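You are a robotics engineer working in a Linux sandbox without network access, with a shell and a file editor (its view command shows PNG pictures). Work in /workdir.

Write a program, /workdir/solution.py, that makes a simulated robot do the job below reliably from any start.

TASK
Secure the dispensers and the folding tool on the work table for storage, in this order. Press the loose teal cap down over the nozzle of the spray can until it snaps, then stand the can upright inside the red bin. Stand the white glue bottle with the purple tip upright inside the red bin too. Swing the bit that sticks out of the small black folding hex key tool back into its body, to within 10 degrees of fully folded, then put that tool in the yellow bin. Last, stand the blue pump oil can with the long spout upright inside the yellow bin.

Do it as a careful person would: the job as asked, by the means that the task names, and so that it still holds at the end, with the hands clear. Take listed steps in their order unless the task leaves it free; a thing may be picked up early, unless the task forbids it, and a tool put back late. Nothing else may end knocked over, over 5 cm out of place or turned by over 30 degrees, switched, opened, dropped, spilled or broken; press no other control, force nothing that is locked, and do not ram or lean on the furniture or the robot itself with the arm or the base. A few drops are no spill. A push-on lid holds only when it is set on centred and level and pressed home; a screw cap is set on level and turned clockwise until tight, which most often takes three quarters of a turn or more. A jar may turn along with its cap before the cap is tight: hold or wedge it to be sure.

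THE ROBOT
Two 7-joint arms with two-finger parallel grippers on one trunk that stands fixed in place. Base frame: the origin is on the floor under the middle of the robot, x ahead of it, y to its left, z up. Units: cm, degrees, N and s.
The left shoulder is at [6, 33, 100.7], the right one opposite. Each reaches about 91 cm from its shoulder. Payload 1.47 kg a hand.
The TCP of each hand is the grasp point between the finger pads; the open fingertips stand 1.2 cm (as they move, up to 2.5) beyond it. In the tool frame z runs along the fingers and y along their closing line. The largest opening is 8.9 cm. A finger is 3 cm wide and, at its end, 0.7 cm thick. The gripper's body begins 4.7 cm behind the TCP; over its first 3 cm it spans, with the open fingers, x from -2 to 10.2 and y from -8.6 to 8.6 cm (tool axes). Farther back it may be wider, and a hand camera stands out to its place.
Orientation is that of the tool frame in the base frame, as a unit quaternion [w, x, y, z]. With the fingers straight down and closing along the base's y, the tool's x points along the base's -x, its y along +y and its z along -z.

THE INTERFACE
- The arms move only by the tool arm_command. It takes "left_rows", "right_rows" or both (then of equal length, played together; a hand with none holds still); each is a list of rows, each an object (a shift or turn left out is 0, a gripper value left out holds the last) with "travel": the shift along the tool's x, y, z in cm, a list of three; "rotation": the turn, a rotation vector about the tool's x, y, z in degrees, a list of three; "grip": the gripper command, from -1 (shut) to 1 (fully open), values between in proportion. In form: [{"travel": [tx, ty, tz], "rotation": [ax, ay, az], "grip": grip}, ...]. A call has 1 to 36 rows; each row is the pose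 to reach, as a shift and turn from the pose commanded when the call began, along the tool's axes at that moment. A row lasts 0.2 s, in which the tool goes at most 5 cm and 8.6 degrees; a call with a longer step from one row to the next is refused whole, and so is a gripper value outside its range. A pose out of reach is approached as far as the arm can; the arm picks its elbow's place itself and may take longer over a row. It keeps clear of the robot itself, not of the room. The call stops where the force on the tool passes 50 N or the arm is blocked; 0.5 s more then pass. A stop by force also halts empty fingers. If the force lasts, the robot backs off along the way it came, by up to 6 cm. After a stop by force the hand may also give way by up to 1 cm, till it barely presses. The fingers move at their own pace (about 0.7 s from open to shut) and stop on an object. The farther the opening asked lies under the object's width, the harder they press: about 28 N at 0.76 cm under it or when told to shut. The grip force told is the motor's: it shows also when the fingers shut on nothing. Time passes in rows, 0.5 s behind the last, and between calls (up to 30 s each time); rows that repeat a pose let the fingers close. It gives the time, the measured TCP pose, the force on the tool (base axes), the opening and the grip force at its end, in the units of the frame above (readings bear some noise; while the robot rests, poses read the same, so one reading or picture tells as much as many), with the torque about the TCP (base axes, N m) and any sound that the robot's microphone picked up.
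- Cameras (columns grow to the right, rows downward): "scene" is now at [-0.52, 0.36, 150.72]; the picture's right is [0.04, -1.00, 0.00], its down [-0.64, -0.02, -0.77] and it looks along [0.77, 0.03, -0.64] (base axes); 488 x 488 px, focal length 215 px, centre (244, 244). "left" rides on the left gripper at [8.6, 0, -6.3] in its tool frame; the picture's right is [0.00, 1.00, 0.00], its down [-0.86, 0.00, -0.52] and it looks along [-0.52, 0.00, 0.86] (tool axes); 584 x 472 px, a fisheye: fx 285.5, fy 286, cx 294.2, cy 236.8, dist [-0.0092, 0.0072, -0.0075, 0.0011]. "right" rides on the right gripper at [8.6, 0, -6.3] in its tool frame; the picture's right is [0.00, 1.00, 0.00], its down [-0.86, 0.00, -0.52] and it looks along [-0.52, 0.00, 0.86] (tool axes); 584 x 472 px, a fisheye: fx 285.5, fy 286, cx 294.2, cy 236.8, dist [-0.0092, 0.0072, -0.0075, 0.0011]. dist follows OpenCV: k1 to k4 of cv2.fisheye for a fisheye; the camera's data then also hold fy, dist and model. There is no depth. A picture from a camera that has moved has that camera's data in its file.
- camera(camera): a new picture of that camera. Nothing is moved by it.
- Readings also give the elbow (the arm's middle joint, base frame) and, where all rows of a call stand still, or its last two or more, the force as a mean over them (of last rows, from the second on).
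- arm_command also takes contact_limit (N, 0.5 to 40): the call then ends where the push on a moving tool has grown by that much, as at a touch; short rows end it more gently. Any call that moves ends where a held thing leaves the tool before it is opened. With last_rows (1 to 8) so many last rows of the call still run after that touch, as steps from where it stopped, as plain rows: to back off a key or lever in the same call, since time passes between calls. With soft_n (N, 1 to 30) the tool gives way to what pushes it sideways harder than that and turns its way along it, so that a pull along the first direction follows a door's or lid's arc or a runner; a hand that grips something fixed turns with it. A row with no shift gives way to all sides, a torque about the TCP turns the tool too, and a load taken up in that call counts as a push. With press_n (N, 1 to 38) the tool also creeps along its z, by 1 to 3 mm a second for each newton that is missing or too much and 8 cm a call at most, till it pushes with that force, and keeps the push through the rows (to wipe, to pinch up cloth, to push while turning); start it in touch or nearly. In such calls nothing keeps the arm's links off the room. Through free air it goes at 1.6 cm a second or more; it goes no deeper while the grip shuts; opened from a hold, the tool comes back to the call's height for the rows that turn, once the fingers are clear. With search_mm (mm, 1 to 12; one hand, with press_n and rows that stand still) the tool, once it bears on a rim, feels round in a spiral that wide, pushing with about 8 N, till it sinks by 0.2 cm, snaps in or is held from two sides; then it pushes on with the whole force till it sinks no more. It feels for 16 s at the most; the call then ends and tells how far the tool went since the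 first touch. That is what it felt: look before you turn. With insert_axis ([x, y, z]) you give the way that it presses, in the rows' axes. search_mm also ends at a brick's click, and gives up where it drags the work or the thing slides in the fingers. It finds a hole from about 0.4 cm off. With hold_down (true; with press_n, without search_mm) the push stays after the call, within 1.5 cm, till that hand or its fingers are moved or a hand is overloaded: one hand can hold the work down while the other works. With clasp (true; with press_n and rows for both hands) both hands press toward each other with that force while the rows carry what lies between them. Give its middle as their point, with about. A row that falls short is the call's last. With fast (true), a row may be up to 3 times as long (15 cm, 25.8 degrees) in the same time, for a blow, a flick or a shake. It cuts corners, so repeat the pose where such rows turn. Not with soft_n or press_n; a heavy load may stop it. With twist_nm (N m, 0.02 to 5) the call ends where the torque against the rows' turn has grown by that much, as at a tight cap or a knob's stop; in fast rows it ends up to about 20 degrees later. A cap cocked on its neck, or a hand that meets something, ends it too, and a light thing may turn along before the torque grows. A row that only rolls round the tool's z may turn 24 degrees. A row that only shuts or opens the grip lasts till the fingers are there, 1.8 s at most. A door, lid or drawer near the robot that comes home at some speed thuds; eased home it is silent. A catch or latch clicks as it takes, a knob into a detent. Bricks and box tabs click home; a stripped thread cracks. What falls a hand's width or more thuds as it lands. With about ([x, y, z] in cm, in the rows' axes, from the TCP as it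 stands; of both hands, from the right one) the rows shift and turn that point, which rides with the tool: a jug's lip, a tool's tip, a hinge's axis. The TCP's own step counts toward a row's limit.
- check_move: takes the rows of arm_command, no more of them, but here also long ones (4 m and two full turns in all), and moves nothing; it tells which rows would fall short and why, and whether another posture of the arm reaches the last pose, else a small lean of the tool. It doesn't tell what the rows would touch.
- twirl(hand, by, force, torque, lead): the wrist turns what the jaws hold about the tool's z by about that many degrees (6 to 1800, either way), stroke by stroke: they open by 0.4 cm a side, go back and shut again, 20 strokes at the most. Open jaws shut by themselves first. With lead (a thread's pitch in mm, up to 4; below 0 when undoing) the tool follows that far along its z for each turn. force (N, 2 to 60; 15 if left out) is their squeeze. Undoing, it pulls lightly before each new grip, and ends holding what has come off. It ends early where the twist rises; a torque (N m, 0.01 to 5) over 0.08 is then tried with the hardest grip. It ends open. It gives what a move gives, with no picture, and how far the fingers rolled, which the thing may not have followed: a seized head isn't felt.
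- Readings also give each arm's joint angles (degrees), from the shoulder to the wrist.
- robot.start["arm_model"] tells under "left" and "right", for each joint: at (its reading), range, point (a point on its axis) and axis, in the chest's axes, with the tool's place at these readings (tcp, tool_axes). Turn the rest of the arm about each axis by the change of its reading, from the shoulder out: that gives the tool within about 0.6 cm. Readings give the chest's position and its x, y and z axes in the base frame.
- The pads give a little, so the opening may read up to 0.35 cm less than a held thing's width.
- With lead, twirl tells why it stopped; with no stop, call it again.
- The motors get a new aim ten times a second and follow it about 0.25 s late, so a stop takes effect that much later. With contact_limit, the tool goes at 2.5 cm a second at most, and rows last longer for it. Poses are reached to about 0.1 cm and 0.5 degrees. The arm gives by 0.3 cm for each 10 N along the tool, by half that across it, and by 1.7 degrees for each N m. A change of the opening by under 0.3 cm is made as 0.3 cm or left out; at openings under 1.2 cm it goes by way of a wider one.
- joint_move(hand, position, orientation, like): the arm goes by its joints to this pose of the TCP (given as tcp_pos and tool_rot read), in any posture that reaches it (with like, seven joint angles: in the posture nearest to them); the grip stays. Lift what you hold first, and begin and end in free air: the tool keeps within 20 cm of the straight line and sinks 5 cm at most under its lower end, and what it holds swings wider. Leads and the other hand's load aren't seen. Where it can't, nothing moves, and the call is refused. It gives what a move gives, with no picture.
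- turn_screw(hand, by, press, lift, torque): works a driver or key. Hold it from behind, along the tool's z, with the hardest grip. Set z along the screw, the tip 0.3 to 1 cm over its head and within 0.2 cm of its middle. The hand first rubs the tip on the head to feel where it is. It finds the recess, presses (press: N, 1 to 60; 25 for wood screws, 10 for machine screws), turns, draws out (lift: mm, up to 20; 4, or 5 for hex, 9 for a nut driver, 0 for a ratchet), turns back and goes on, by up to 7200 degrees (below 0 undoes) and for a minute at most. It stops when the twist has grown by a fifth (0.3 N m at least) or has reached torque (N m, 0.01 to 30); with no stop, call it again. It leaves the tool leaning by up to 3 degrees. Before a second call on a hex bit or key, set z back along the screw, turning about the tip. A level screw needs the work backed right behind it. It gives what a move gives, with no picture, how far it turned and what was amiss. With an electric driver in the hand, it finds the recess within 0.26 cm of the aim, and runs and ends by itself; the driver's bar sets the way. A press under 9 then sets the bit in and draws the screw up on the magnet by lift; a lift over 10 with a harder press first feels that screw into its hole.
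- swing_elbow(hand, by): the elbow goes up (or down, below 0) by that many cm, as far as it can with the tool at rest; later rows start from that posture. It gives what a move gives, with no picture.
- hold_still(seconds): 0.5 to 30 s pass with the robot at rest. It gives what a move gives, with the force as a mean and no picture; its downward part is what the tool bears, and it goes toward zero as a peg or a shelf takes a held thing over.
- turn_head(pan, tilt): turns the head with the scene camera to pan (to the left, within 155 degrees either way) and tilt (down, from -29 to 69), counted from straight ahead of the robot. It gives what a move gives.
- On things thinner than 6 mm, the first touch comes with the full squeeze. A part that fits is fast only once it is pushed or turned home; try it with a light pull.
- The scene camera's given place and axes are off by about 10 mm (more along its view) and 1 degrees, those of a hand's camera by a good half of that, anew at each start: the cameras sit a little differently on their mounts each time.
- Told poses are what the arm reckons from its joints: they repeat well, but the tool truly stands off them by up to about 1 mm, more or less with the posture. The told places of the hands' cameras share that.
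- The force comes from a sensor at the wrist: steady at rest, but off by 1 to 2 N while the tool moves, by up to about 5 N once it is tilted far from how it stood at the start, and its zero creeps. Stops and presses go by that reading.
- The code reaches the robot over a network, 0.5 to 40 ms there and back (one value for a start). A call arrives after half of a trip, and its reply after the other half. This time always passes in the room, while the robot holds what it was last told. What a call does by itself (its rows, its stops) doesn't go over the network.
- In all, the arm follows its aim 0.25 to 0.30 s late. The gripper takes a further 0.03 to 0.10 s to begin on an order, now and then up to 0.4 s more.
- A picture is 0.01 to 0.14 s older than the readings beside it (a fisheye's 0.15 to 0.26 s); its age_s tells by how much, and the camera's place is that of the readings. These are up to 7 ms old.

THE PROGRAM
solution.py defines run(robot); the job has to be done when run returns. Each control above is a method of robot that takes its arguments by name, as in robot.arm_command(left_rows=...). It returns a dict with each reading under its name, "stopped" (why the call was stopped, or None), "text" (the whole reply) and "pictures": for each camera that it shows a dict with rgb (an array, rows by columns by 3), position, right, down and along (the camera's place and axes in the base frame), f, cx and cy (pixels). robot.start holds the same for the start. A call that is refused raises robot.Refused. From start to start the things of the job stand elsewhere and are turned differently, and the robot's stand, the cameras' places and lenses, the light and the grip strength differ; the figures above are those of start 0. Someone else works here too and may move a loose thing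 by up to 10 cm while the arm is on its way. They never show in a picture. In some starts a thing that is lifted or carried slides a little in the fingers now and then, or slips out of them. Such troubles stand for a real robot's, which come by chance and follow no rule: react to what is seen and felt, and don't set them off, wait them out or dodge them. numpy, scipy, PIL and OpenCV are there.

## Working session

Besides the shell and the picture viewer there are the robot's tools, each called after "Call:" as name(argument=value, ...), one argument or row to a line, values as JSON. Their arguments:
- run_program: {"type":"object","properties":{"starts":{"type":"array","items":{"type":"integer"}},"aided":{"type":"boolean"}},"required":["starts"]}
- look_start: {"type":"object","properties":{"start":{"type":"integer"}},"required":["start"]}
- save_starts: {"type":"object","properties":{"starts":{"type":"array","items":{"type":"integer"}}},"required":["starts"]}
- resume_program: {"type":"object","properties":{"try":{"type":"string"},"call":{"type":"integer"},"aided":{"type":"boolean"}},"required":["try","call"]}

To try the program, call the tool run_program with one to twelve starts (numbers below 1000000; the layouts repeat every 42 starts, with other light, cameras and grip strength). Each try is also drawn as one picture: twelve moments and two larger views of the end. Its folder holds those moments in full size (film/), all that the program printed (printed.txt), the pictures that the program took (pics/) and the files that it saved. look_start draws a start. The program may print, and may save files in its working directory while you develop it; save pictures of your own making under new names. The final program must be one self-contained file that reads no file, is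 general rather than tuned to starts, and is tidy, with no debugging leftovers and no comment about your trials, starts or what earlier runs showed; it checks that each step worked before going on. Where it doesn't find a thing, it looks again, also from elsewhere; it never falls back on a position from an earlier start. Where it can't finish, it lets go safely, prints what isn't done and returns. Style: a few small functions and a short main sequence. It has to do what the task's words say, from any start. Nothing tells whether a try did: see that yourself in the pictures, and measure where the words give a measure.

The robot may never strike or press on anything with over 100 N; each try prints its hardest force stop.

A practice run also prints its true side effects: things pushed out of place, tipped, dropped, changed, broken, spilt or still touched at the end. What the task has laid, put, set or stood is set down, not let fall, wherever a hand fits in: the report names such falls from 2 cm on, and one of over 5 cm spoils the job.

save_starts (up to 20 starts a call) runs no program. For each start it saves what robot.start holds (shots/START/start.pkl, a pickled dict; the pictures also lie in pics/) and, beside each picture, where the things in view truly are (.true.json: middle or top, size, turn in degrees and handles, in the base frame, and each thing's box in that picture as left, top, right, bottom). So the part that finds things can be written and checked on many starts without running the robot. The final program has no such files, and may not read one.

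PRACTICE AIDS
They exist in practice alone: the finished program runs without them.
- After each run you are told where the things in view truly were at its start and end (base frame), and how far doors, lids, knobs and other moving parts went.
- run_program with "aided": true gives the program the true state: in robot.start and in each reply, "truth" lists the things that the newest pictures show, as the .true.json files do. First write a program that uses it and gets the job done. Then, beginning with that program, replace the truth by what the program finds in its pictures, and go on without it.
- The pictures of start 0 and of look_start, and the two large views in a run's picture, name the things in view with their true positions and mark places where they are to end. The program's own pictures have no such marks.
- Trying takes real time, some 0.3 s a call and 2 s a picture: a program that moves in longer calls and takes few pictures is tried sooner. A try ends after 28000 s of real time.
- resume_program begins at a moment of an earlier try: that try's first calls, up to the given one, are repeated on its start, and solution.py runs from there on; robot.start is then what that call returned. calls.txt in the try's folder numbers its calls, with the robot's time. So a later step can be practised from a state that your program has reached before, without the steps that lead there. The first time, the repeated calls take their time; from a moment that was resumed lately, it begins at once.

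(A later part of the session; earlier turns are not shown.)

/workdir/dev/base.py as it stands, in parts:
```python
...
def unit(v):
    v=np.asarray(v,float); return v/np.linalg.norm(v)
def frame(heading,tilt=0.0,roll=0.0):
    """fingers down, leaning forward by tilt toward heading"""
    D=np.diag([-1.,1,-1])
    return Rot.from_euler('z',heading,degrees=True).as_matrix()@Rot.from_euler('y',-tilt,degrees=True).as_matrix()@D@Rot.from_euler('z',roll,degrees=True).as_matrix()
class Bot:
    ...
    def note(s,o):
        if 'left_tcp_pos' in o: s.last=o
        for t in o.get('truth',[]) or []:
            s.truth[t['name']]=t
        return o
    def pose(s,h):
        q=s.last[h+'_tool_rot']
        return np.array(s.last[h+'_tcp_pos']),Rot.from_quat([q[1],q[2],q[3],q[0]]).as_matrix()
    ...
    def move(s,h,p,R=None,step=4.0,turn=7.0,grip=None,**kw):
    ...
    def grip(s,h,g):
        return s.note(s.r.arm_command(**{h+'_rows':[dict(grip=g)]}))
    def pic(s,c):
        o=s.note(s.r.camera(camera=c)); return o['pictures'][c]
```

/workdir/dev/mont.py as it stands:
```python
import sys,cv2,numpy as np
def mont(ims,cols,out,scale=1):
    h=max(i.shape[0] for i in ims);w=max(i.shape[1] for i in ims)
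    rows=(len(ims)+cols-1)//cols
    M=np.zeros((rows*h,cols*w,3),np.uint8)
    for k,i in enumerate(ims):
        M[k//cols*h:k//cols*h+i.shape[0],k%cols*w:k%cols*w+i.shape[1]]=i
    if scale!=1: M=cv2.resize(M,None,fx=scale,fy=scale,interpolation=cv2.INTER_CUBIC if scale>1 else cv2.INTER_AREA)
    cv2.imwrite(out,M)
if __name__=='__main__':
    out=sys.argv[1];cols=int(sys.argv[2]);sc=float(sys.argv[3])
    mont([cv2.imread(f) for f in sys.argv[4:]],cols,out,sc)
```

Call:
run_program(
  starts=[13],
  aided=true,
)

```text
start 13: the program ran to its end; ended at 7 s after 10 calls; force stops 0; side effects: none; picture: runs/004_start13/film.png
truly, at the start (base frame, cm): contact cleaner can middle [40.5, 8.0, 79.6], turned -40.0 degrees; parts bin top [41.1, -10.9, 71.9], turned -105.0 degrees; glue bottle middle [48.0, -28.2, 80.2], turned 142.0 degrees; fold-out cross-head bit middle [45.9, 24.5, 72.5], turned to 178.0 degrees (shut 0.0, open 180.0); folding hex key tool middle [47.5, 19.5, 72.6], turned 20.0 degrees; parts bin middle [42.5, 43.1, 77.7], turned 34.0 degrees; oil can middle [57.7, -52.7, 80.8], turned -38.0 degrees; parts bin top [42.5, 43.1, 71.9], turned 34.0 degrees; parts bin middle [41.1, -10.9, 77.7], turned -105.0 degrees; spare nozzle wheel middle [49.2, -9.4, 72.4], turned -105.0 degrees; spare nozzle wheel middle [48.5, -14.9, 72.4], turned -105.0 degrees; hand vacuum cord middle [62.6, -12.5, 72.1]; silver hand vacuum middle [73.4, -14.3, 79.7], turned 85.0 degrees; lid middle [37.0, 23.0, 73.8], turned 90.0 degrees; five millimetre hex key middle [47.9, 17.5, 72.7], turned to 0.0 degrees (shut 0.0, open 180.0); six millimetre hex key middle [48.8, 17.8, 72.7], turned to 0.0 degrees (shut 0.0, open 180.0)
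truly, at the end (base frame, cm): contact cleaner can middle [40.5, 8.0, 79.6], turned -40.0 degrees; parts bin top [41.1, -10.9, 71.9], turned -105.0 degrees; glue bottle middle [48.0, -28.2, 80.2], turned 142.0 degrees; fold-out cross-head bit middle [45.9, 24.5, 72.5], turned to 178.0 degrees (shut 0.0, open 180.0); folding hex key tool middle [47.5, 19.5, 72.6], turned 20.0 degrees; parts bin middle [42.5, 43.1, 77.7], turned 34.0 degrees; oil can middle [57.7, -52.7, 80.8], turned -38.0 degrees; five millimetre hex key middle [47.9, 17.5, 72.7], turned to 0.0 degrees (shut 0.0, open 180.0); six millimetre hex key middle [48.8, 17.8, 72.7], turned to 0.0 degrees (shut 0.0, open 180.0); four millimetre hex key middle [47.3, 17.2, 72.7], turned to 0.0 degrees (shut 0.0, open 180.0); three millimetre hex key middle [47.6, 21.8, 72.6], turned to 0.0 degrees (shut 0.0, open 180.0); two millimetre hex key middle [45.9, 21.2, 72.6], turned to 0.0 degrees (shut 0.0, open 180.0); lid middle [37.0, 23.0, 73.8], turned 90.0 degrees; parts bin middle [41.1, -10.9, 77.7], turned -105.0 degrees; black hand vacuum plug middle [64.5, 15.0, 73.4], turned -25.0 degrees; spare nozzle wheel middle [49.2, -9.4, 72.4], turned -105.0 degrees
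truly, parts that move: fold-out cross-head bit turns from 0 (shut) to 180 (open) degrees: 178 at the start, 178 to 178 on the way, 178 at the end; five millimetre hex key turns from 0 (shut) to 180 (open) degrees: 0 at the start, 0 to 0 on the way, 0 at the end; six millimetre hex key turns from 0 (shut) to 180 (open) degrees: 0 at the start, 0 to 0 on the way, 0 at the end; four millimetre hex key turns from 0 (shut) to 180 (open) degrees: 0 at the start, 0 to 0 on the way, 0 at the end; two millimetre hex key turns from 0 (shut) to 180 (open) degrees: 0 at the start, 0 to 0 on the way, 0 at the end; three millimetre hex key turns from 0 (shut) to 180 (open) degrees: 0 at the start, 0 to 0 on the way, 0 at the end
/workdir/runs/004_start13 ['.link', 'solution.py', 'printed.txt', 'pics']
<class 'list'> [{'name': 'contact cleaner can', 'centre': [40.5, 8.0, 79.6], 'size': [6.6, 6.6, 16.2], 'yaw': -40.0, 'tilt': 0, 'foot_top_z': [71.5, 87.6]}, {'name': 'parts bin', 'top': [41.1, -10.9, 71.9], 'size': [13.6, 22.1], 'yaw': -105.0}, {'name': 'glue bottle', 'centre': [48.0, -28.2, 80.2], 'size': [6.6, 4
dict_keys(['stopped', 'text', 'taken', 'truth', 'pictures'])
taken
dict_keys(['stopped', 'text', 'time_s', 'left_tcp_pos', 'left_tool_rot', 'left_ft_force', 'left_ft_torque', 'left_grip_width', 'left_grip_force', 'left_joint angles', 'left_elbow', 'right_tcp_pos', 'right_tool_rot', 'right_ft_force', 'right_ft_torque', 'right_grip_width', 'right_grip_force', 'right_joint angles', 'right_elbow', "left joints allow a turn about the tool's z of", 'chest position', 'chest axes', 'head pan, tilt', 'truth', 'pictures'])
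time_s: 1.9
left_tcp_pos: [47.44, 19.45, 94.93]
left_tool_rot: [-0.002, 0.0, 1.0, 0.0]
left_ft_force: [-0.4, -0.1, -0.1]
left_ft_torque: [0.0, -0.07, 0.01]
left_grip_width: 8.88
left_grip_force: 0.1
left_joint angles: [-72.3, -39.7, 76.5, 122.8, 40.5, 73.2, 166.4]
left_elbow: [5.4, 14.51, 124.0]
right_tcp_pos: [49.49, -7.98, 105.12]
right_tool_rot: [0.0, 0.001, 1.0, 0.001]
right_ft_force: [0.1, -0.3, 0.2]
right_ft_torque: [0.04, 0.02, -0.01]
right_grip_width: 8.88
right_grip_force: 0.1
right_joint angles: [14.6, 4.5, 16.0, 97.9, -1.2, 77.7, -149.1]
right_elbow: [12.7, -29.7, 129.48]
left joints allow a turn about the tool's z of: [360.0, -20.0]
chest position: [0.01, 0.02, 100.7]
chest axes: [[1.0, 0.0, 0.0], [0.0, 1.0, 0.0], [0.0, 0.0, 1.0]]
head pan, tilt: [-1.0, 55.7]
left hand would fall short: row 1 (row 1: joint 7 at its end (1 is at the shoulder); short by 32.6 cm and 0.0 degrees; no clear posture reaches the last pose from here)
```

```bash
cd /workdir; ls runs/004_start13 runs/004_start13/*/; cat runs/004_start13/calls.txt; python3 dev/mont.py dev/m.png 2 1.5 runs/004_start13/pics/*.png
```

```text
runs/004_start13:
calls.txt
film
film.png
pics
printed.txt
solution.py

runs/004_start13/film/:
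00_0s.png
01_0s.png
02_0s.png
03_4s.png
04_4s.png
05_4s.png
06_4s.png
07_4s.png
08_4s.png
09_7s.png
10_7s.png
11_7s.png

runs/004_start13/pics/:
000_left.json
000_left.png
000_right.json
000_right.png
000_scene.json
000_scene.png
001_left.json
001_left.png
003_left.json
003_left.png
005_left.json
005_left.png
006_scene.json
006_scene.png
008_left.json
008_left.png
1 0.1 s camera
2 1.9 s arm_command
3 1.9 s camera
4 3.5 s arm_command
5 3.5 s camera
6 3.5 s camera
7 4.5 s arm_command
8 4.6 s camera
9 4.6 s check_move
10 6.8 s arm_command
```

View /workdir/runs/004_start13/film.png

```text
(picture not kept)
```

```bash
cd /workdir; P=runs/004_start13/pics; python3 dev/mont.py dev/m.png 2 1.5 $P/005_left.png $P/008_left.png
```

```text
(no output)
```

View /workdir/dev/m.png

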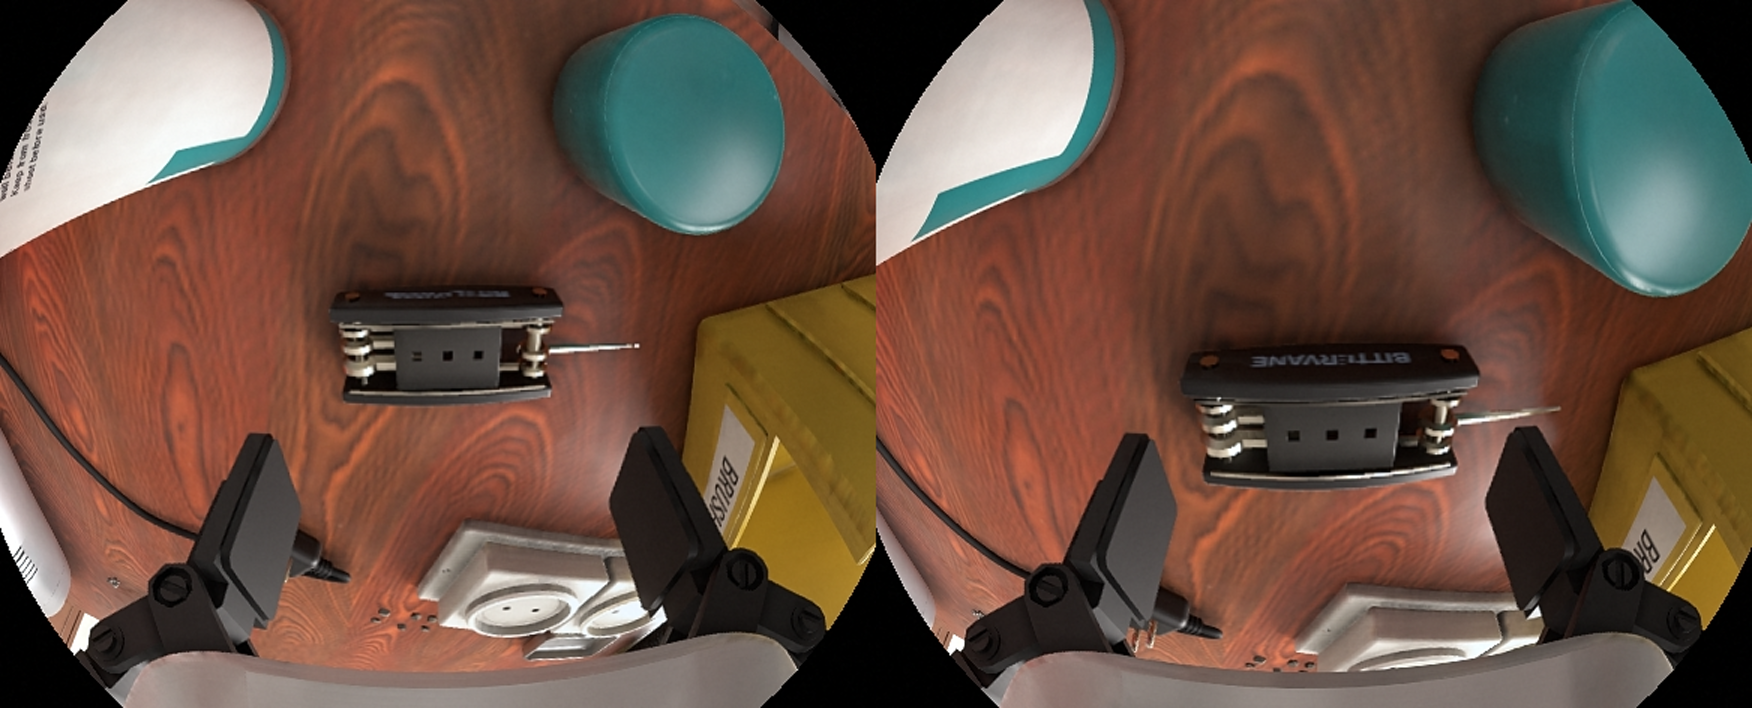

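```bash
cd /workdir; cat >> dev/base.py <<'E'
def rotm(a,th):
    x,y,z=a; K=np.array([[0,-z,y],[z,0,-x],[-y,x,0]])
    return np.eye(3)+np.sin(th)*K+(1-np.cos(th))*K@K
class Arm:
    def __init__(s,start,h):
        m=start['arm_model'][h]
        s.at=np.array(m['at']); s.lim=np.array(m['range'])
        C=np.array(start['chest axes']).T; c=np.array(start['chest position'])
        s.pt=np.array(m['point'])@C.T+c; s.ax=np.array([unit(a) for a in np.array(m['axis'])@C.T])
        s.p=C@m['tcp']+c; s.R=Rot.from_matrix(C@np.array(m['tool_axes']).T).as_matrix()
    def fk(s,q):
        R=np.eye(3);t=np.zeros(3);P=[];A=[]
        for i in range(7):
            P.append(R@s.pt[i]+t);A.append(R@s.ax[i])
            r=rotm(s.ax[i],np.radians(q[i]-s.at[i]))
            t=t+R@(s.pt[i]-r@s.pt[i]);R=R@r
        return R@s.p+t,R@s.R,np.array(P),np.array(A)
    def ik(s,p,R,q0,pull=0.0,it=60):
        q=np.array(q0,float)
        for k in range(it):
            pp,RR,P,A=s.fk(q)
            e=np.r_[(p-pp)/30,Rot.from_matrix(R@RR.T).as_rotvec()]
            J=np.vstack([np.cross(A,pp-P).T/30,A.T])
            Ji=J.T@np.linalg.inv(J@J.T+1e-3*np.eye(6))
            d=Ji@e
            if k<it-15: d+=(np.eye(7)-Ji@J)@np.radians(q0-q)*pull
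            d*=min(1,0.4/max(1e-9,np.abs(d).max()))
            q=np.clip(q+np.degrees(d),s.lim[:,0]+3,s.lim[:,1]-3)
        return q,np.linalg.norm(e[:3])*30+np.degrees(np.linalg.norm(e[3:]))*.3
def quat(R):
    q=Rot.from_matrix(R).as_quat(); return [q[3],q[0],q[1],q[2]]
E
python3 - <<'E'
import sys;sys.path.insert(0,'dev')
from base import *
np.set_printoptions(precision=1,suppress=True,linewidth=150)
for s in range(32):
    d=pickle.load(open(f'shots/{s}/start.pkl','rb'))
    print(s,d['left_joint angles'],d['right_joint angles']) if s%3==0 or s in(13,20) else 0
d=pickle.load(open(f'shots/0/start.pkl','rb'))
for h in ['left','right']:
    a=Arm(d,h); p,R,P,A=a.fk(np.zeros(7)); print(h,p,'\n',R,'\n',np.c_[P,A])
    sg=1 if h=='left' else -1
    for pos,hd,t in [([55,sg*20,95],0,30),([55,sg*20,75],0,0),([70,-sg*14,84],-sg*35,35),([85,sg*45,80],0,50)]:
        print(pos,a.ik(np.array(pos,float),frame(hd,t,180),np.array([0,20,0,100,0,70,0.]),0.3))
E
```

```text
0 [54.8, -29.1, -18.8, 118.6, -9.1, 89.3, -141.5] [43.2, -14.3, -5.1, 112.7, -1.3, 81.5, -141.6]
3 [60.5, -39.2, -22.9, 121.0, -14.3, 95.8, -139.1] [44.3, -13.4, -5.8, 107.4, -1.4, 85.9, -141.2]
6 [-32.4, -22.7, 15.1, 123.6, 5.8, 78.6, 160.3] [41.0, 2.8, 5.1, 81.6, -0.3, 95.7, -134.0]
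9 [52.2, -31.4, -29.0, 126.5, -14.9, 81.9, -150.9] [37.0, -11.9, 1.2, 106.5, 0.3, 85.5, -141.8]
12 [84.3, -37.8, -47.3, 118.9, -26.8, 88.9, -135.8] [46.3, -15.1, -8.1, 112.1, -2.1, 82.9, -141.3]
13 [-60.1, -36.3, 41.5, 112.5, 23.3, 95.9, 157.8] [14.6, 4.5, 16.0, 97.9, -1.2, 77.7, -149.1]
15 [81.4, -47.8, -44.9, 125.1, -31.7, 92.5, -133.9] [55.2, -19.2, -16.8, 111.6, -5.5, 86.8, -140.4]
18 [82.9, -44.1, -45.2, 121.0, -29.7, 92.9, -134.6] [47.9, -14.1, -9.5, 103.5, -2.3, 90.4, -141.3]
20 [-27.9, -15.3, -22.2, 105.0, -5.7, 89.2, 130.4] [34.3, -8.2, 6.0, 103.7, 0.8, 84.5, -139.9]
21 [63.5, -30.2, -23.9, 111.8, -11.8, 96.1, -138.7] [58.3, -21.7, -19.8, 115.5, -7.2, 85.2, -139.6]
24 [59.1, -21.0, -31.5, 119.4, -11.0, 79.0, -148.6] [47.7, -14.9, -9.6, 104.3, -2.5, 90.3, -141.5]
27 [-55.4, -27.9, 33.6, 109.7, 15.0, 94.0, 156.1] [39.2, -1.4, 4.6, 88.2, 0.1, 93.2, -136.3]
30 [-56.1, -12.8, 40.6, 110.6, 8.3, 79.4, 162.1] [27.1, 8.3, 12.2, 80.6, -1.7, 91.3, -140.9]
left [ -4.1  33.  188.9] 
 [[-1.  0. -0.]
 [-0. -1.  0.]
 [-0.  0.  1.]] 
 [[  6.   33.  100.7   0.    0.   -1. ]
 [  6.   33.  100.7   0.    1.    0. ]
 [  6.   33.  130.   -0.   -0.   -1. ]
 [ 11.3  33.  130.    0.    1.   -0. ]
 [  3.5  33.  164.2  -0.   -0.   -1. ]
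 [  3.5  33.  164.2  -0.    1.   -0. ]
 [ -4.1  33.  173.9   0.   -0.   -1. ]]
[55, 20, 95] (array([  3.2,  -6.9,  12.4, 138.9, -19.1,  19.8,  32.2]), np.float64(6.687145293089353e-14))
[55, 20, 75] (array([ 12.7,  27.3,   2.1, 120.1,  -1.8,  32.7,  16.1]), np.float64(3.9096683834158046e-14))
[70, -14, 84] (array([33.6, 54. ,  3.6, 72. , -8.7, 19.2,  7.2]), np.float64(3.738915117444295e-14))
[85, 45, 80] (array([-21.3,  61.1,  15.9,  79.2,  -8.8,  -7.5, -10.5]), np.float64(2.9073735098141137e-14))
right [ -4.1 -33.  188.9] 
 [[-1. -0.  0.]
 [ 0. -1.  0.]
 [ 0.  0.  1.]] 
 [[  6.  -33.  100.7   0.    0.    1. ]
 [  6.  -33.  100.7   0.    1.    0. ]
 [  6.  -33.  130.    0.   -0.    1. ]
 [ 11.3 -33.  130.    0.    1.   -0. ]
 [  3.5 -33.  164.2   0.    0.    1. ]
 [  3.5 -33.  164.2   0.    1.   -0. ]
 [ -4.1 -33.  173.9   0.    0.    1. ]]
[55, -20, 95] (array([  3.2,  -6.9,  12.4, 139. , -19.1,  19.8,  32.3]), np.float64(3.469341444405361e-14))
[55, -20, 75] (array([ 12.7,  27.3,   2.1, 120.1,  -1.8,  32.6,  16.1]), np.float64(2.4460588922625328e-14))
[70, 14, 84] (array([33.6, 54. ,  3.6, 72. , -8.7, 19.2,  7.2]), np.float64(6.656771670963184e-14))
[85, -45, 80] (array([-21.3,  61.1,  15.9,  79.2,  -8.8,  -7.6, -10.5]), np.float64(3.6498889276638064e-14))
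```

```bash
cd /workdir; cat >> dev/base.py <<'E'
NOM=np.array([0,20,0,100,0,70,0.])
def jmove(b,h,p,R):
    a=Arm(b.r.start0 if hasattr(b.r,'start0') else b.r.start,h)
    q,e=a.ik(np.array(p,float),R,NOM,0.3)
    o=b.note(b.r.joint_move(hand=h,position=list(map(float,p)),orientation=quat(R),like=q.tolist()))
    print('jm',h,np.round(q),round(e,2),o[h+'_joint angles'],o['stopped'],o['time_s'])
    return o
def lookpose(target,heading,tilt,dist,roll=180):
    R=frame(heading,tilt,roll)
    cam=np.array(target,float)-dist*(R@np.array([-.52,0,.86]))
    return cam-R@np.array([8.6,0,-6.3]),R
E
cat > solution.py <<'E'
import sys,os; sys.path.insert(0,'/workdir/dev')
from base import *
def run(robot):
    b=Bot(robot)
    T=b.truth
    jmove(b,'left',[45,30,108],frame(0,30,180))
    jmove(b,'right',[45,-35,108],frame(0,30,180))
    b.pic('left');b.pic('right');b.pic('scene')
    oil=np.array(T['oil can']['centre']);glue=np.array(T['glue bottle']['centre']);can=np.array(T['contact cleaner can']['centre'])
    b.move('right',*lookpose(oil,0,30,33));b.pic('right')
    b.move('right',*lookpose(oil,-10,80,30));b.pic('right')
    b.move('right',*lookpose(oil,-60,75,30));b.pic('right')
    b.move('right',*lookpose(glue,0,60,33));b.pic('right')
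    b.move('right',*lookpose([41,-11,78],0,30,33));b.pic('right')
    b.move('right',[45,-35,108],frame(0,30,180))
    b.move('left',*lookpose(can+[0,0,6],-60,80,24));b.pic('left')
    b.move('left',*lookpose(can+[0,0,6],-30,30,22));b.pic('left')
    b.move('left',[45,8,108],frame(-60,70,180))
    b.move('right',[45,-12,104],frame(60,70,180));b.pic('right');b.pic('left')
    b.grip('left',-1);b.pic('right');b.pic('left');b.pic('scene')
E
```

```text
(no output)
```

Call:
run_program(
  starts=[13],
  aided=true,
)

```text
start 13: the program crashed; ended at 0 s after 0 calls; force stops 0; side effects: none; picture: runs/005_start13/film.png
truly, at the start (base frame, cm): contact cleaner can middle [40.5, 8.0, 79.6], turned -40.0 degrees; parts bin top [41.1, -10.9, 71.9], turned -105.0 degrees; glue bottle middle [48.0, -28.2, 80.2], turned 142.0 degrees; fold-out cross-head bit middle [45.9, 24.5, 72.5], turned to 178.0 degrees (shut 0.0, open 180.0); folding hex key tool middle [47.5, 19.5, 72.6], turned 20.0 degrees; parts bin middle [42.5, 43.1, 77.7], turned 34.0 degrees; oil can middle [57.7, -52.7, 80.8], turned -38.0 degrees; parts bin top [42.5, 43.1, 71.9], turned 34.0 degrees; parts bin middle [41.1, -10.9, 77.7], turned -105.0 degrees; spare nozzle wheel middle [49.2, -9.4, 72.4], turned -105.0 degrees; spare nozzle wheel middle [48.5, -14.9, 72.4], turned -105.0 degrees; hand vacuum cord middle [62.6, -12.5, 72.1]; silver hand vacuum middle [73.4, -14.3, 79.7], turned 85.0 degrees; lid middle [37.0, 23.0, 73.8], turned 90.0 degrees; five millimetre hex key middle [47.9, 17.5, 72.7], turned to 0.0 degrees (shut 0.0, open 180.0); six millimetre hex key middle [48.8, 17.8, 72.7], turned to 0.0 degrees (shut 0.0, open 180.0)
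truly, at the end (base frame, cm): contact cleaner can middle [40.5, 8.0, 79.6], turned -40.0 degrees; parts bin top [41.1, -10.9, 71.9], turned -105.0 degrees; glue bottle middle [48.0, -28.2, 80.2], turned 142.0 degrees; fold-out cross-head bit middle [45.9, 24.5, 72.5], turned to 178.0 degrees (shut 0.0, open 180.0); folding hex key tool middle [47.5, 19.5, 72.6], turned 20.0 degrees; parts bin middle [42.5, 43.1, 77.7], turned 34.0 degrees; oil can middle [57.7, -52.7, 80.8], turned -38.0 degrees; parts bin top [42.5, 43.1, 71.9], turned 34.0 degrees; parts bin middle [41.1, -10.9, 77.7], turned -105.0 degrees; spare nozzle wheel middle [49.2, -9.4, 72.4], turned -105.0 degrees; spare nozzle wheel middle [48.5, -14.9, 72.4], turned -105.0 degrees; hand vacuum cord middle [62.6, -12.5, 72.1]; silver hand vacuum middle [73.4, -14.3, 79.7], turned 85.0 degrees; lid middle [37.0, 23.0, 73.8], turned 90.0 degrees; five millimetre hex key middle [47.9, 17.5, 72.7], turned to 0.0 degrees (shut 0.0, open 180.0); six millimetre hex key middle [48.8, 17.8, 72.7], turned to 0.0 degrees (shut 0.0, open 180.0)
truly, parts that move: fold-out cross-head bit turns from 0 (shut) to 180 (open) degrees: 178 at the start, 178 to 178 on the way, 178 at the end; five millimetre hex key turns from 0 (shut) to 180 (open) degrees: 0 at the start, 0 to 0 on the way, 0 at the end; six millimetre hex key turns from 0 (shut) to 180 (open) degrees: 0 at the start, 0 to 0 on the way, 0 at the end
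Traceback (most recent call last):
  File "solution.py", line 6, in run
    jmove(b,'left',[45,30,108],frame(0,30,180))
    ~~~~~^^^^^^^^^^^^^^^^^^^^^^^^^^^^^^^^^^^^^^
  File "/workdir/dev/base.py", line 75, in jmove
    a=Arm(b.r.start0 if hasattr(b.r,'start0') else b.r.start,h)
  File "/workdir/dev/base.py", line 47, in __init__
    m=start['arm_model'][h]
      ~~~~~^^^^^^^^^^^^^
TypeError: 'function' object is not subscriptable
```

```bash
cd /workdir; sed -i "s/b.r.start0 if hasattr(b.r,'start0') else b.r.start/b.r.start/" dev/base.py
```

```text
(no output)
```

Call:
run_program(
  starts=[13],
  aided=true,
)

```text
start 13: the program ran to its end; ended at 29 s after 28 calls; force stops 0; side effects: none; picture: runs/006_start13/film.png
truly, at the start (base frame, cm): contact cleaner can middle [40.5, 8.0, 79.6], turned -40.0 degrees; parts bin top [41.1, -10.9, 71.9], turned -105.0 degrees; glue bottle middle [48.0, -28.2, 80.2], turned 142.0 degrees; fold-out cross-head bit middle [45.9, 24.5, 72.5], turned to 178.0 degrees (shut 0.0, open 180.0); folding hex key tool middle [47.5, 19.5, 72.6], turned 20.0 degrees; parts bin middle [42.5, 43.1, 77.7], turned 34.0 degrees; oil can middle [57.7, -52.7, 80.8], turned -38.0 degrees; parts bin top [42.5, 43.1, 71.9], turned 34.0 degrees; parts bin middle [41.1, -10.9, 77.7], turned -105.0 degrees; spare nozzle wheel middle [49.2, -9.4, 72.4], turned -105.0 degrees; spare nozzle wheel middle [48.5, -14.9, 72.4], turned -105.0 degrees; hand vacuum cord middle [62.6, -12.5, 72.1]; silver hand vacuum middle [73.4, -14.3, 79.7], turned 85.0 degrees; lid middle [37.0, 23.0, 73.8], turned 90.0 degrees; five millimetre hex key middle [47.9, 17.5, 72.7], turned to 0.0 degrees (shut 0.0, open 180.0);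 six millimetre hex key middle [48.8, 17.8, 72.7], turned to 0.0 degrees (shut 0.0, open 180.0)
truly, at the end (base frame, cm): contact cleaner can middle [40.5, 8.0, 79.6], turned -40.0 degrees; parts bin top [41.1, -10.9, 71.9], turned -105.0 degrees; glue bottle middle [48.0, -28.2, 80.2], turned 142.0 degrees; folding hex key tool middle [47.5, 19.5, 72.6], turned 20.0 degrees; parts bin middle [42.5, 43.1, 77.7], turned 34.0 degrees; oil can middle [57.7, -52.7, 80.8], turned -38.0 degrees; parts bin middle [41.1, -10.9, 77.7], turned -105.0 degrees; spare nozzle wheel middle [48.5, -14.9, 72.4], turned -105.0 degrees; spare nozzle wheel middle [49.2, -9.4, 72.4], turned -105.0 degrees; hand vacuum cord middle [62.6, -12.5, 72.1]; lid middle [37.0, 23.0, 73.8], turned 90.0 degrees; silver hand vacuum middle [73.4, -14.3, 79.7], turned 85.0 degrees; hand vacuum switch middle [81.1, -15.0, 86.4], turned to -11.0 degrees (shut -11.0, open 11.0); black hand vacuum plug middle [64.5, 15.0, 73.4], turned -25.0 degrees; yellow desk fan middle [79.8, -35.1, 86.2], turned 90.0 degrees
truly, parts that move: fold-out cross-head bit turns from 0 (shut) to 180 (open) degrees: 178 at the start, 178 to 178 on the way, 178 at the end; five millimetre hex key turns from 0 (shut) to 180 (open) degrees: 0 at the start, 0 to 0 on the way, 0 at the end; six millimetre hex key turns from 0 (shut) to 180 (open) degrees: 0 at the start, 0 to 0 on the way, 0 at the end; fan rotor turns from 0 (shut) to 360 (open) degrees: -0 at the start, -0 to -0 on the way, -0 at the end; four millimetre hex key turns from 0 (shut) to 180 (open) degrees: 0 at the start, 0 to 0 on the way, 0 at the end; two millimetre hex key turns from 0 (shut) to 180 (open) degrees: 0 at the start, 0 to 0 on the way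, 0 at the end; three millimetre hex key turns from 0 (shut) to 180 (open) degrees: 0 at the start, 0 to 0 on the way, 0 at the end; hand vacuum switch turns from -11 (shut) to 11 (open) degrees: -11 at the start, -11 to -11 on the way, -11 at the end
jm left [  2. -40.   3. 144.  -0.  46.   5.] 0.0 [1.2, -40.2, 3.7, 144.3, -0.2, 45.8, 4.9] None 3.8
jm right [ -1. -40.  -2. 144.   0.  46.  -3.] 0.0 [-1.3, -40.5, -2.0, 144.7, 0.4, 45.7, -3.1] None 7.5
short right 11.77 time_s: 13.0
left_tcp_pos: [44.98, 30.08, 108.02]
left_tool_rot: [-0.001, 0.965, 0.002, 0.26]
left_ft_force: [0.4, 0.2, 0.6]
left_ft_torque: [-0.01, 0.1, -0.04]
left_grip_width: 8.88
left_grip_force: 0.0
left_joint angles: [1.2, -40.4, 3.6, 144.5, -0.2, 45.8, 5.0]
left_elbow: [-9.0, 33.01, 126.4]
ri
short right 20.66 time_s: 14.2
left_tcp_pos: [45.0, 30.0, 108.02]
left_tool_rot: [0.0, 0.965, 0.002, 0.26]
left_ft_force: [0.3, -0.1, 0.6]
left_ft_torque: [0.03, 0.08, -0.02]
left_grip_width: 8.88
left_grip_force: 0.0
left_joint angles: [1.2, -40.3, 3.7, 144.4, -0.2, 45.8, 5.0]
left_elbow: [-9.0, 33.01, 126.4]
right_
short right 36.25 time_s: 15.0
left_tcp_pos: [45.0, 30.0, 108.02]
left_tool_rot: [-0.001, 0.965, 0.003, 0.26]
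left_ft_force: [0.2, 0.0, 0.6]
left_ft_torque: [0.02, 0.08, -0.02]
left_grip_width: 8.88
left_grip_force: 0.1
left_joint angles: [1.2, -40.3, 3.7, 144.4, -0.2, 45.8, 5.0]
left_elbow: [-9.0, 33.01, 126.4]
righ
short left 6.05 time_s: 20.9
left_tcp_pos: [36.74, 22.46, 96.37]
left_tool_rot: [0.243, 0.782, -0.289, 0.495]
left_ft_force: [-0.2, 0.4, -0.3]
left_ft_torque: [0.0, -0.12, -0.1]
left_grip_width: 8.88
left_grip_force: 0.1
left_joint angles: [37.4, -95.1, -98.6, 181.1, -83.5, 29.3, -10.4]
left_elbow: [-14.0, 54.8, 97
```

```bash
cd /workdir; P=runs/006_start13/pics; ls $P/*.png | tr '\n' ' '; python3 dev/mont.py dev/m.png 3 1 $(ls $P/*.png | grep -v 000_ | grep -v scene)
```

```text
runs/006_start13/pics/000_left.png runs/006_start13/pics/000_right.png runs/006_start13/pics/000_scene.png runs/006_start13/pics/004_left.png runs/006_start13/pics/005_right.png runs/006_start13/pics/006_scene.png runs/006_start13/pics/008_right.png runs/006_start13/pics/010_right.png runs/006_start13/pics/013_right.png runs/006_start13/pics/015_right.png runs/006_start13/pics/017_right.png runs/006_start13/pics/021_left.png runs/006_start13/pics/023_left.png runs/006_start13/pics/027_right.png runs/006_start13/pics/028_left.png runs/006_start13/pics/030_right.png runs/006_start13/pics/031_left.png runs/006_start13/pics/032_scene.png 
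```

View /workdir/dev/m.png

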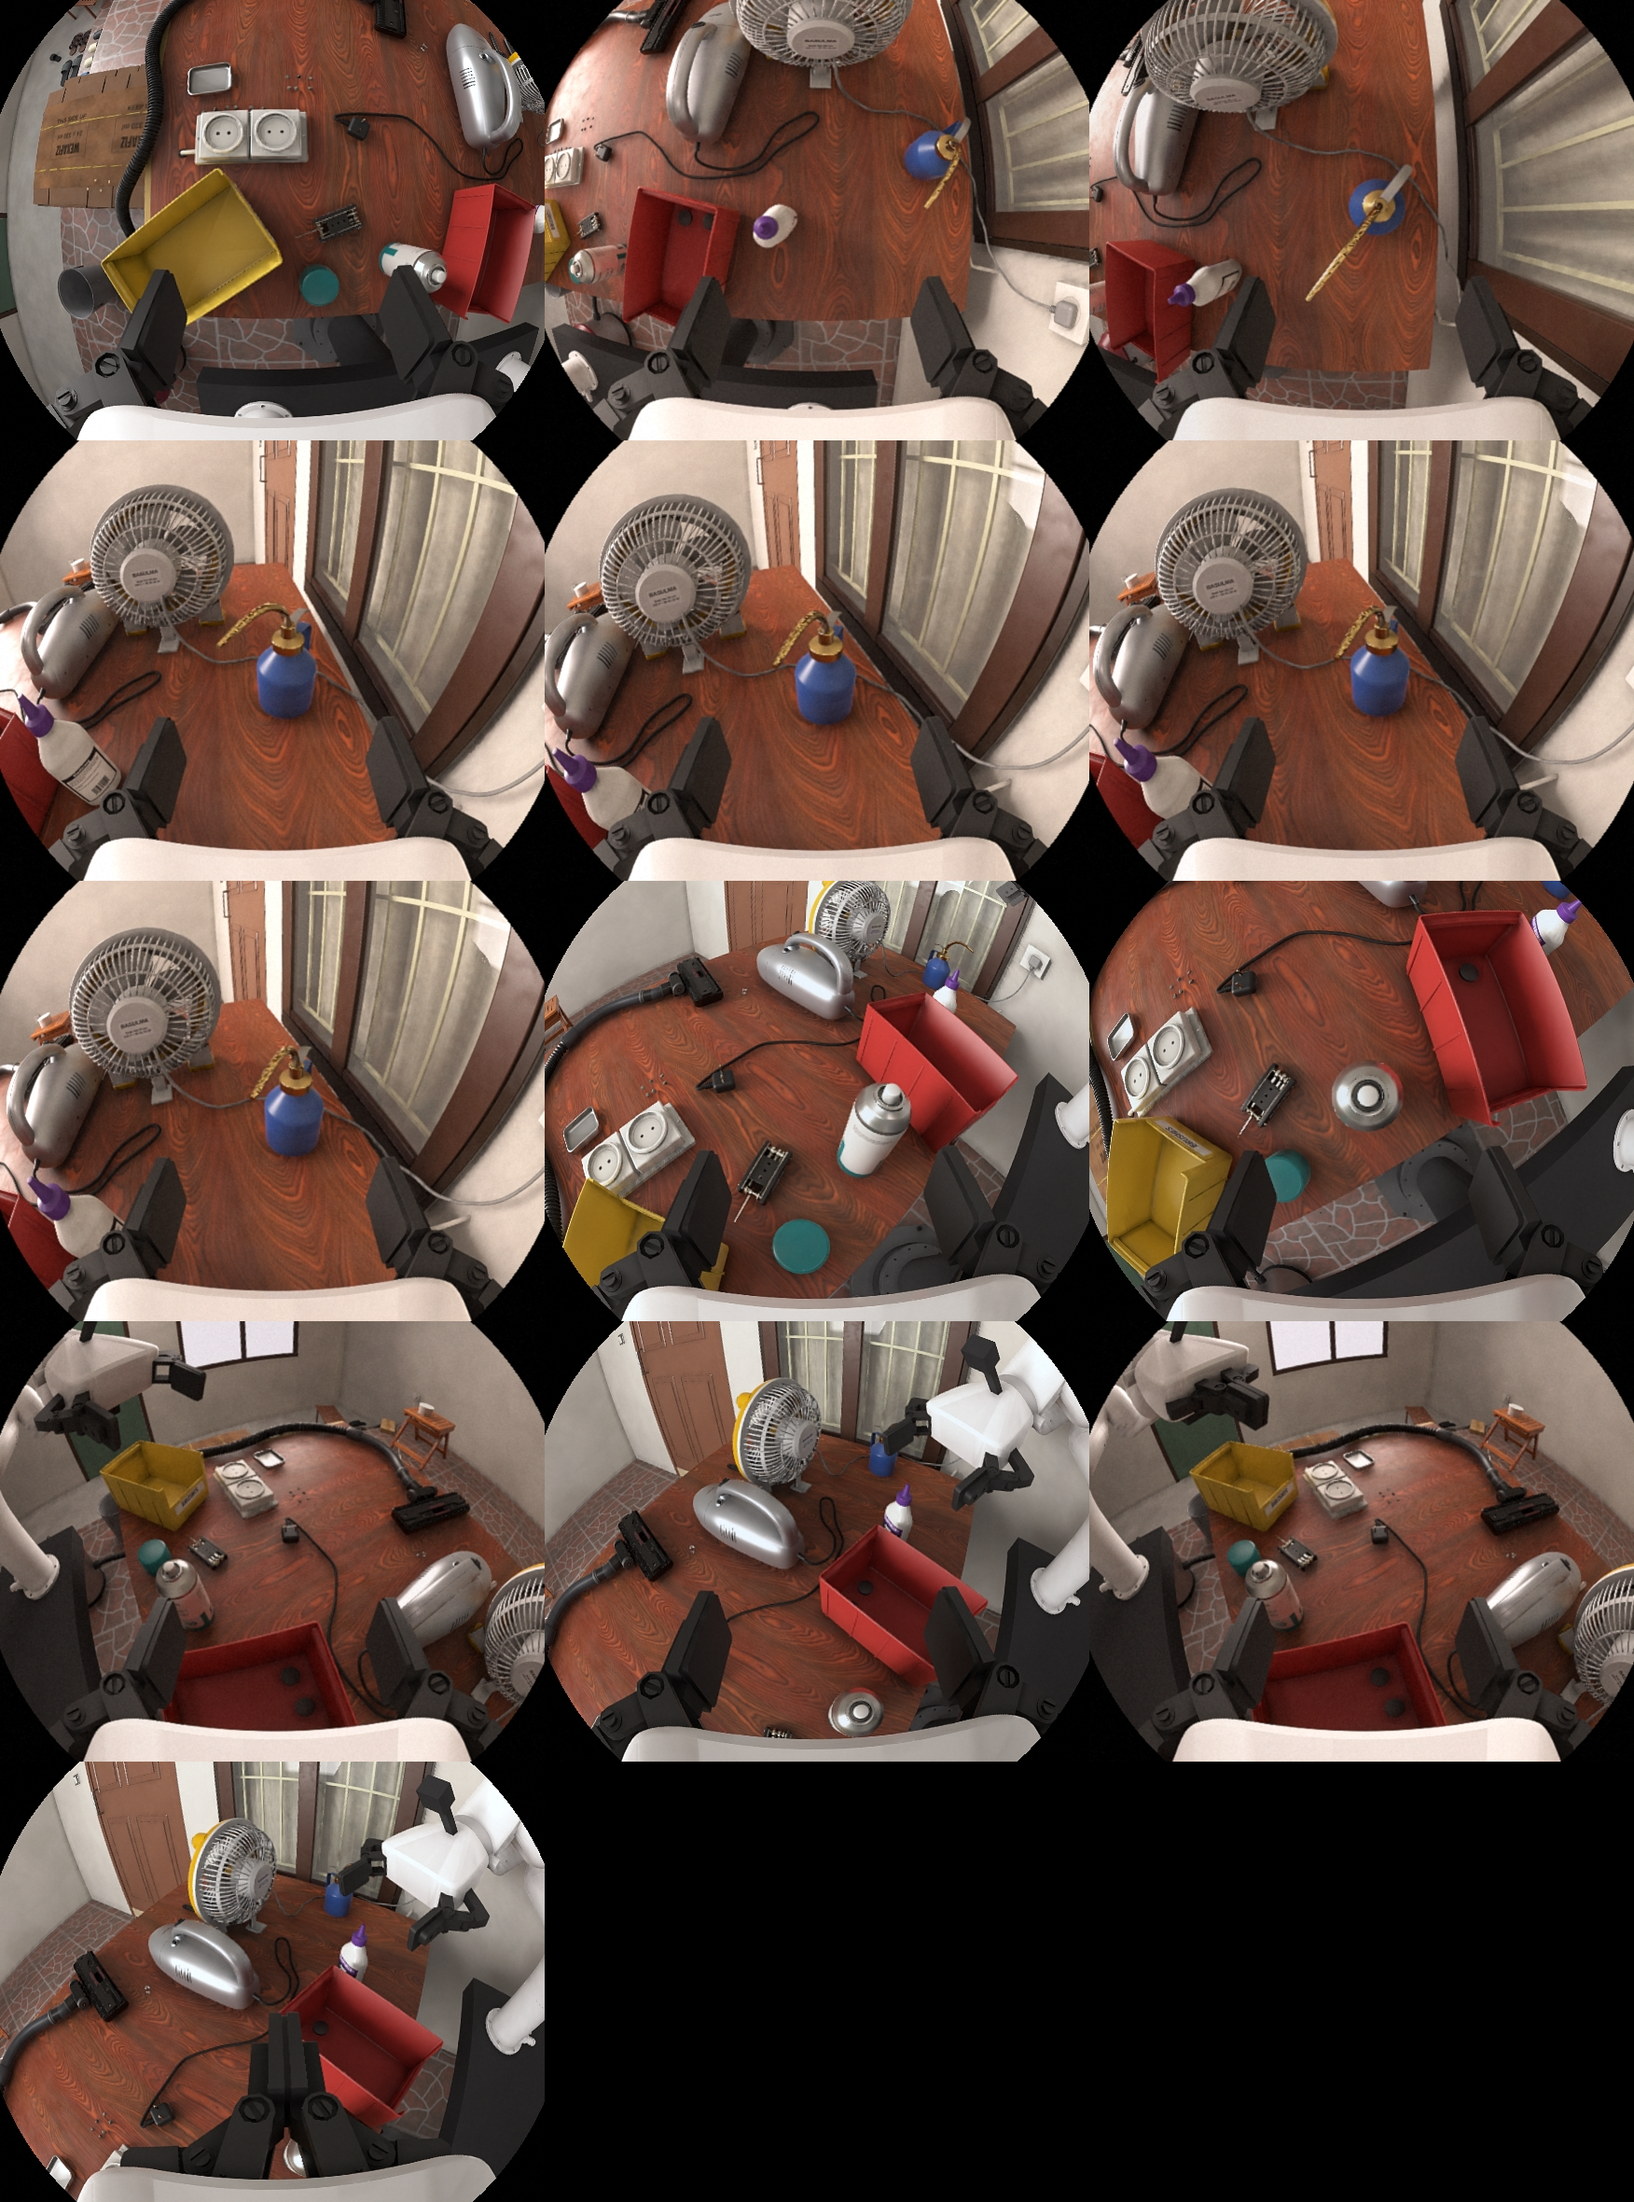

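```bash
cd /workdir; cat >> dev/base.py <<'E'
def ok(b,h,p,R):
    a=Arm(b.r.start,h); q,e=a.ik(np.array(p,float),R,NOM,0.3)
    return e<0.05 and 20<q[3]<148 and q[1]>-50
def shot(b,h,tag,store):
    p=b.pic(h); p=dict(p); p['tcp']=b.pose(h); p['tag']=tag; p['hand']=h; p['q']=b.last[h+'_joint angles']; p['truth']=dict(b.truth)
    store.append(p); return p
E
cat > solution.py <<'E'
import sys,os; sys.path.insert(0,'/workdir/dev')
from base import *
def run(robot):
    b=Bot(robot)
    T=b.truth; S=[]
    jmove(b,'left',[48,30,108],frame(0,30,180))
    jmove(b,'right',[48,-35,108],frame(0,30,180))
    for h,sg in (('left',1),('right',-1)):
        for p,hd,t in [([48,30,108],0,30),([55,22,106],-45,10),([52,12,106],-40,50),([56,40,106],40,45),([60,30,104],45,5),([50,30,108],0,60)]:
            b.move(h,np.array(p)*[1,sg,1],frame(hd*sg,t,180)); shot(b,h,'cal',S)
    oil=np.array(T['oil can']['centre']);glue=np.array(T['glue bottle']['centre']);can=np.array(T['contact cleaner can']['centre'])
    for h,tag,c in (('right','oil',oil+[0,0,2]),('right','glue',glue),('left','can',can+[0,0,3])):
        for hd,t,d in [(0,30,27),(-40,60,27),(-30,90,28),(0,90,28),(30,90,28),(45,60,27)]:
            p,R=lookpose(c,hd,t,d)
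            p[2]=max(p[2],95)
            if ok(b,h,p,R):
                b.move(h,p,R); shot(b,h,tag,S)
            else: print('skip',tag,hd,t)
        b.move(h,[50,30 if h=='left' else -35,110],frame(0,30,180))
    pickle.dump(S,open('S.pkl','wb'))
E
```

```text
(no output)
```

Call:
run_program(
  starts=[25],
  aided=true,
)

```text
start 25: the program ran to its end; ended at 65 s after 49 calls; force stops 1, the hardest at 50 N; side effects: none; picture: runs/007_start25/film.png
truly, at the start (base frame, cm): contact cleaner can middle [55.4, 3.1, 79.6], turned -104.0 degrees; glue bottle middle [67.7, -33.5, 80.2], turned 131.0 degrees; folding hex key tool middle [68.1, 7.4, 72.6], turned -107.0 degrees; parts bin middle [59.6, 36.5, 77.7], turned -15.0 degrees; oil can middle [72.3, -52.1, 80.8], turned -34.0 degrees; parts bin top [59.6, 36.5, 71.9], turned -15.0 degrees; lid middle [57.0, 18.0, 73.8], turned 90.0 degrees
truly, at the end (base frame, cm): contact cleaner can middle [55.4, 3.1, 79.6], turned -104.0 degrees; parts bin top [67.9, -14.7, 71.9], turned -178.0 degrees; glue bottle middle [67.7, -33.5, 80.2], turned 131.0 degrees; fold-out cross-head bit middle [73.1, 5.7, 72.5], turned to 178.0 degrees (shut 0.0, open 180.0); folding hex key tool middle [68.1, 7.4, 72.6], turned -107.0 degrees; parts bin middle [59.6, 36.5, 77.7], turned -15.0 degrees; oil can middle [72.3, -52.1, 80.8], turned -34.0 degrees; parts bin top [59.6, 36.5, 71.9], turned -15.0 degrees; lid middle [57.0, 18.0, 73.8], turned 90.0 degrees; spare nozzle wheel middle [66.1, -22.9, 72.4], turned -178.0 degrees; parts bin middle [67.9, -14.7, 77.7], turned -178.0 degrees
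truly, parts that move: fold-out cross-head bit turns from 0 (shut) to 180 (open) degrees: 178 at the start, 178 to 178 on the way, 178 at the end; five millimetre hex key turns from 0 (shut) to 180 (open) degrees: 0 at the start, 0 to 0 on the way, 0 at the end; six millimetre hex key turns from 0 (shut) to 180 (open) degrees: 0 at the start, 0 to 0 on the way, 0 at the end; four millimetre hex key turns from 0 (shut) to 180 (open) degrees: 0 at the start, 0 to 0 on the way, 0 at the end; two millimetre hex key turns from 0 (shut) to 180 (open) degrees: 0 at the start, 0 to 0 on the way, 0 at the end; three millimetre hex key turns from 0 (shut) to 180 (open) degrees: 0 at the start, 0 to 0 on the way, 0 at the end; fan rotor turns from 0 (shut) to 360 (open) degrees: -0 at the start, -0 to -0 on the way, -0 at the end
jm left [  1. -34.   3. 140.  -1.  43.   5.] 0.0 [1.4, -33.6, 3.1, 140.4, -0.5, 43.1, 4.7] None 3.5
jm right [ -1. -34.  -2. 140.   0.  43.  -3.] 0.0 [-1.1, -33.7, -1.9, 140.4, 0.3, 43.3, -3.0] None 6.9
skip oil -30 90
skip oil 0 90
STOP right stopped in row 11 (right hand): the force on the tool passed its limit at 50 N (the readings are from after the stop); the commanded pose is now the measured one
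STOP right stopped in row 2 (right hand): the arm was blocked (forearm on something outside); the commanded pose is now the measured one
STOP right stopped in row 1 (right hand): the arm was blocked; the commanded pose is now the measured one
short right 1.41 time_s: 49.4
left_tcp_pos: [50.02, 30.02, 107.98]
left_tool_rot: [-0.002, 0.866, -0.002, 0.501]
left_ft_force: [0.7, -1.3, 0.9]
left_ft_torque: [0.1, 0.15, 0.17]
left_grip_width: 8.88
left_grip_force: 0.0
left_joint angles: [-132.8, 50.0, 138.2, 152.6, -92.3, 28.6, 71.4]
left_elbow: [-4.99, 50.0, 12
skip glue -30 90
skip glue 0 90
skip glue 30 90
skip can -40 60
skip can -30 90
skip can 0 90
```

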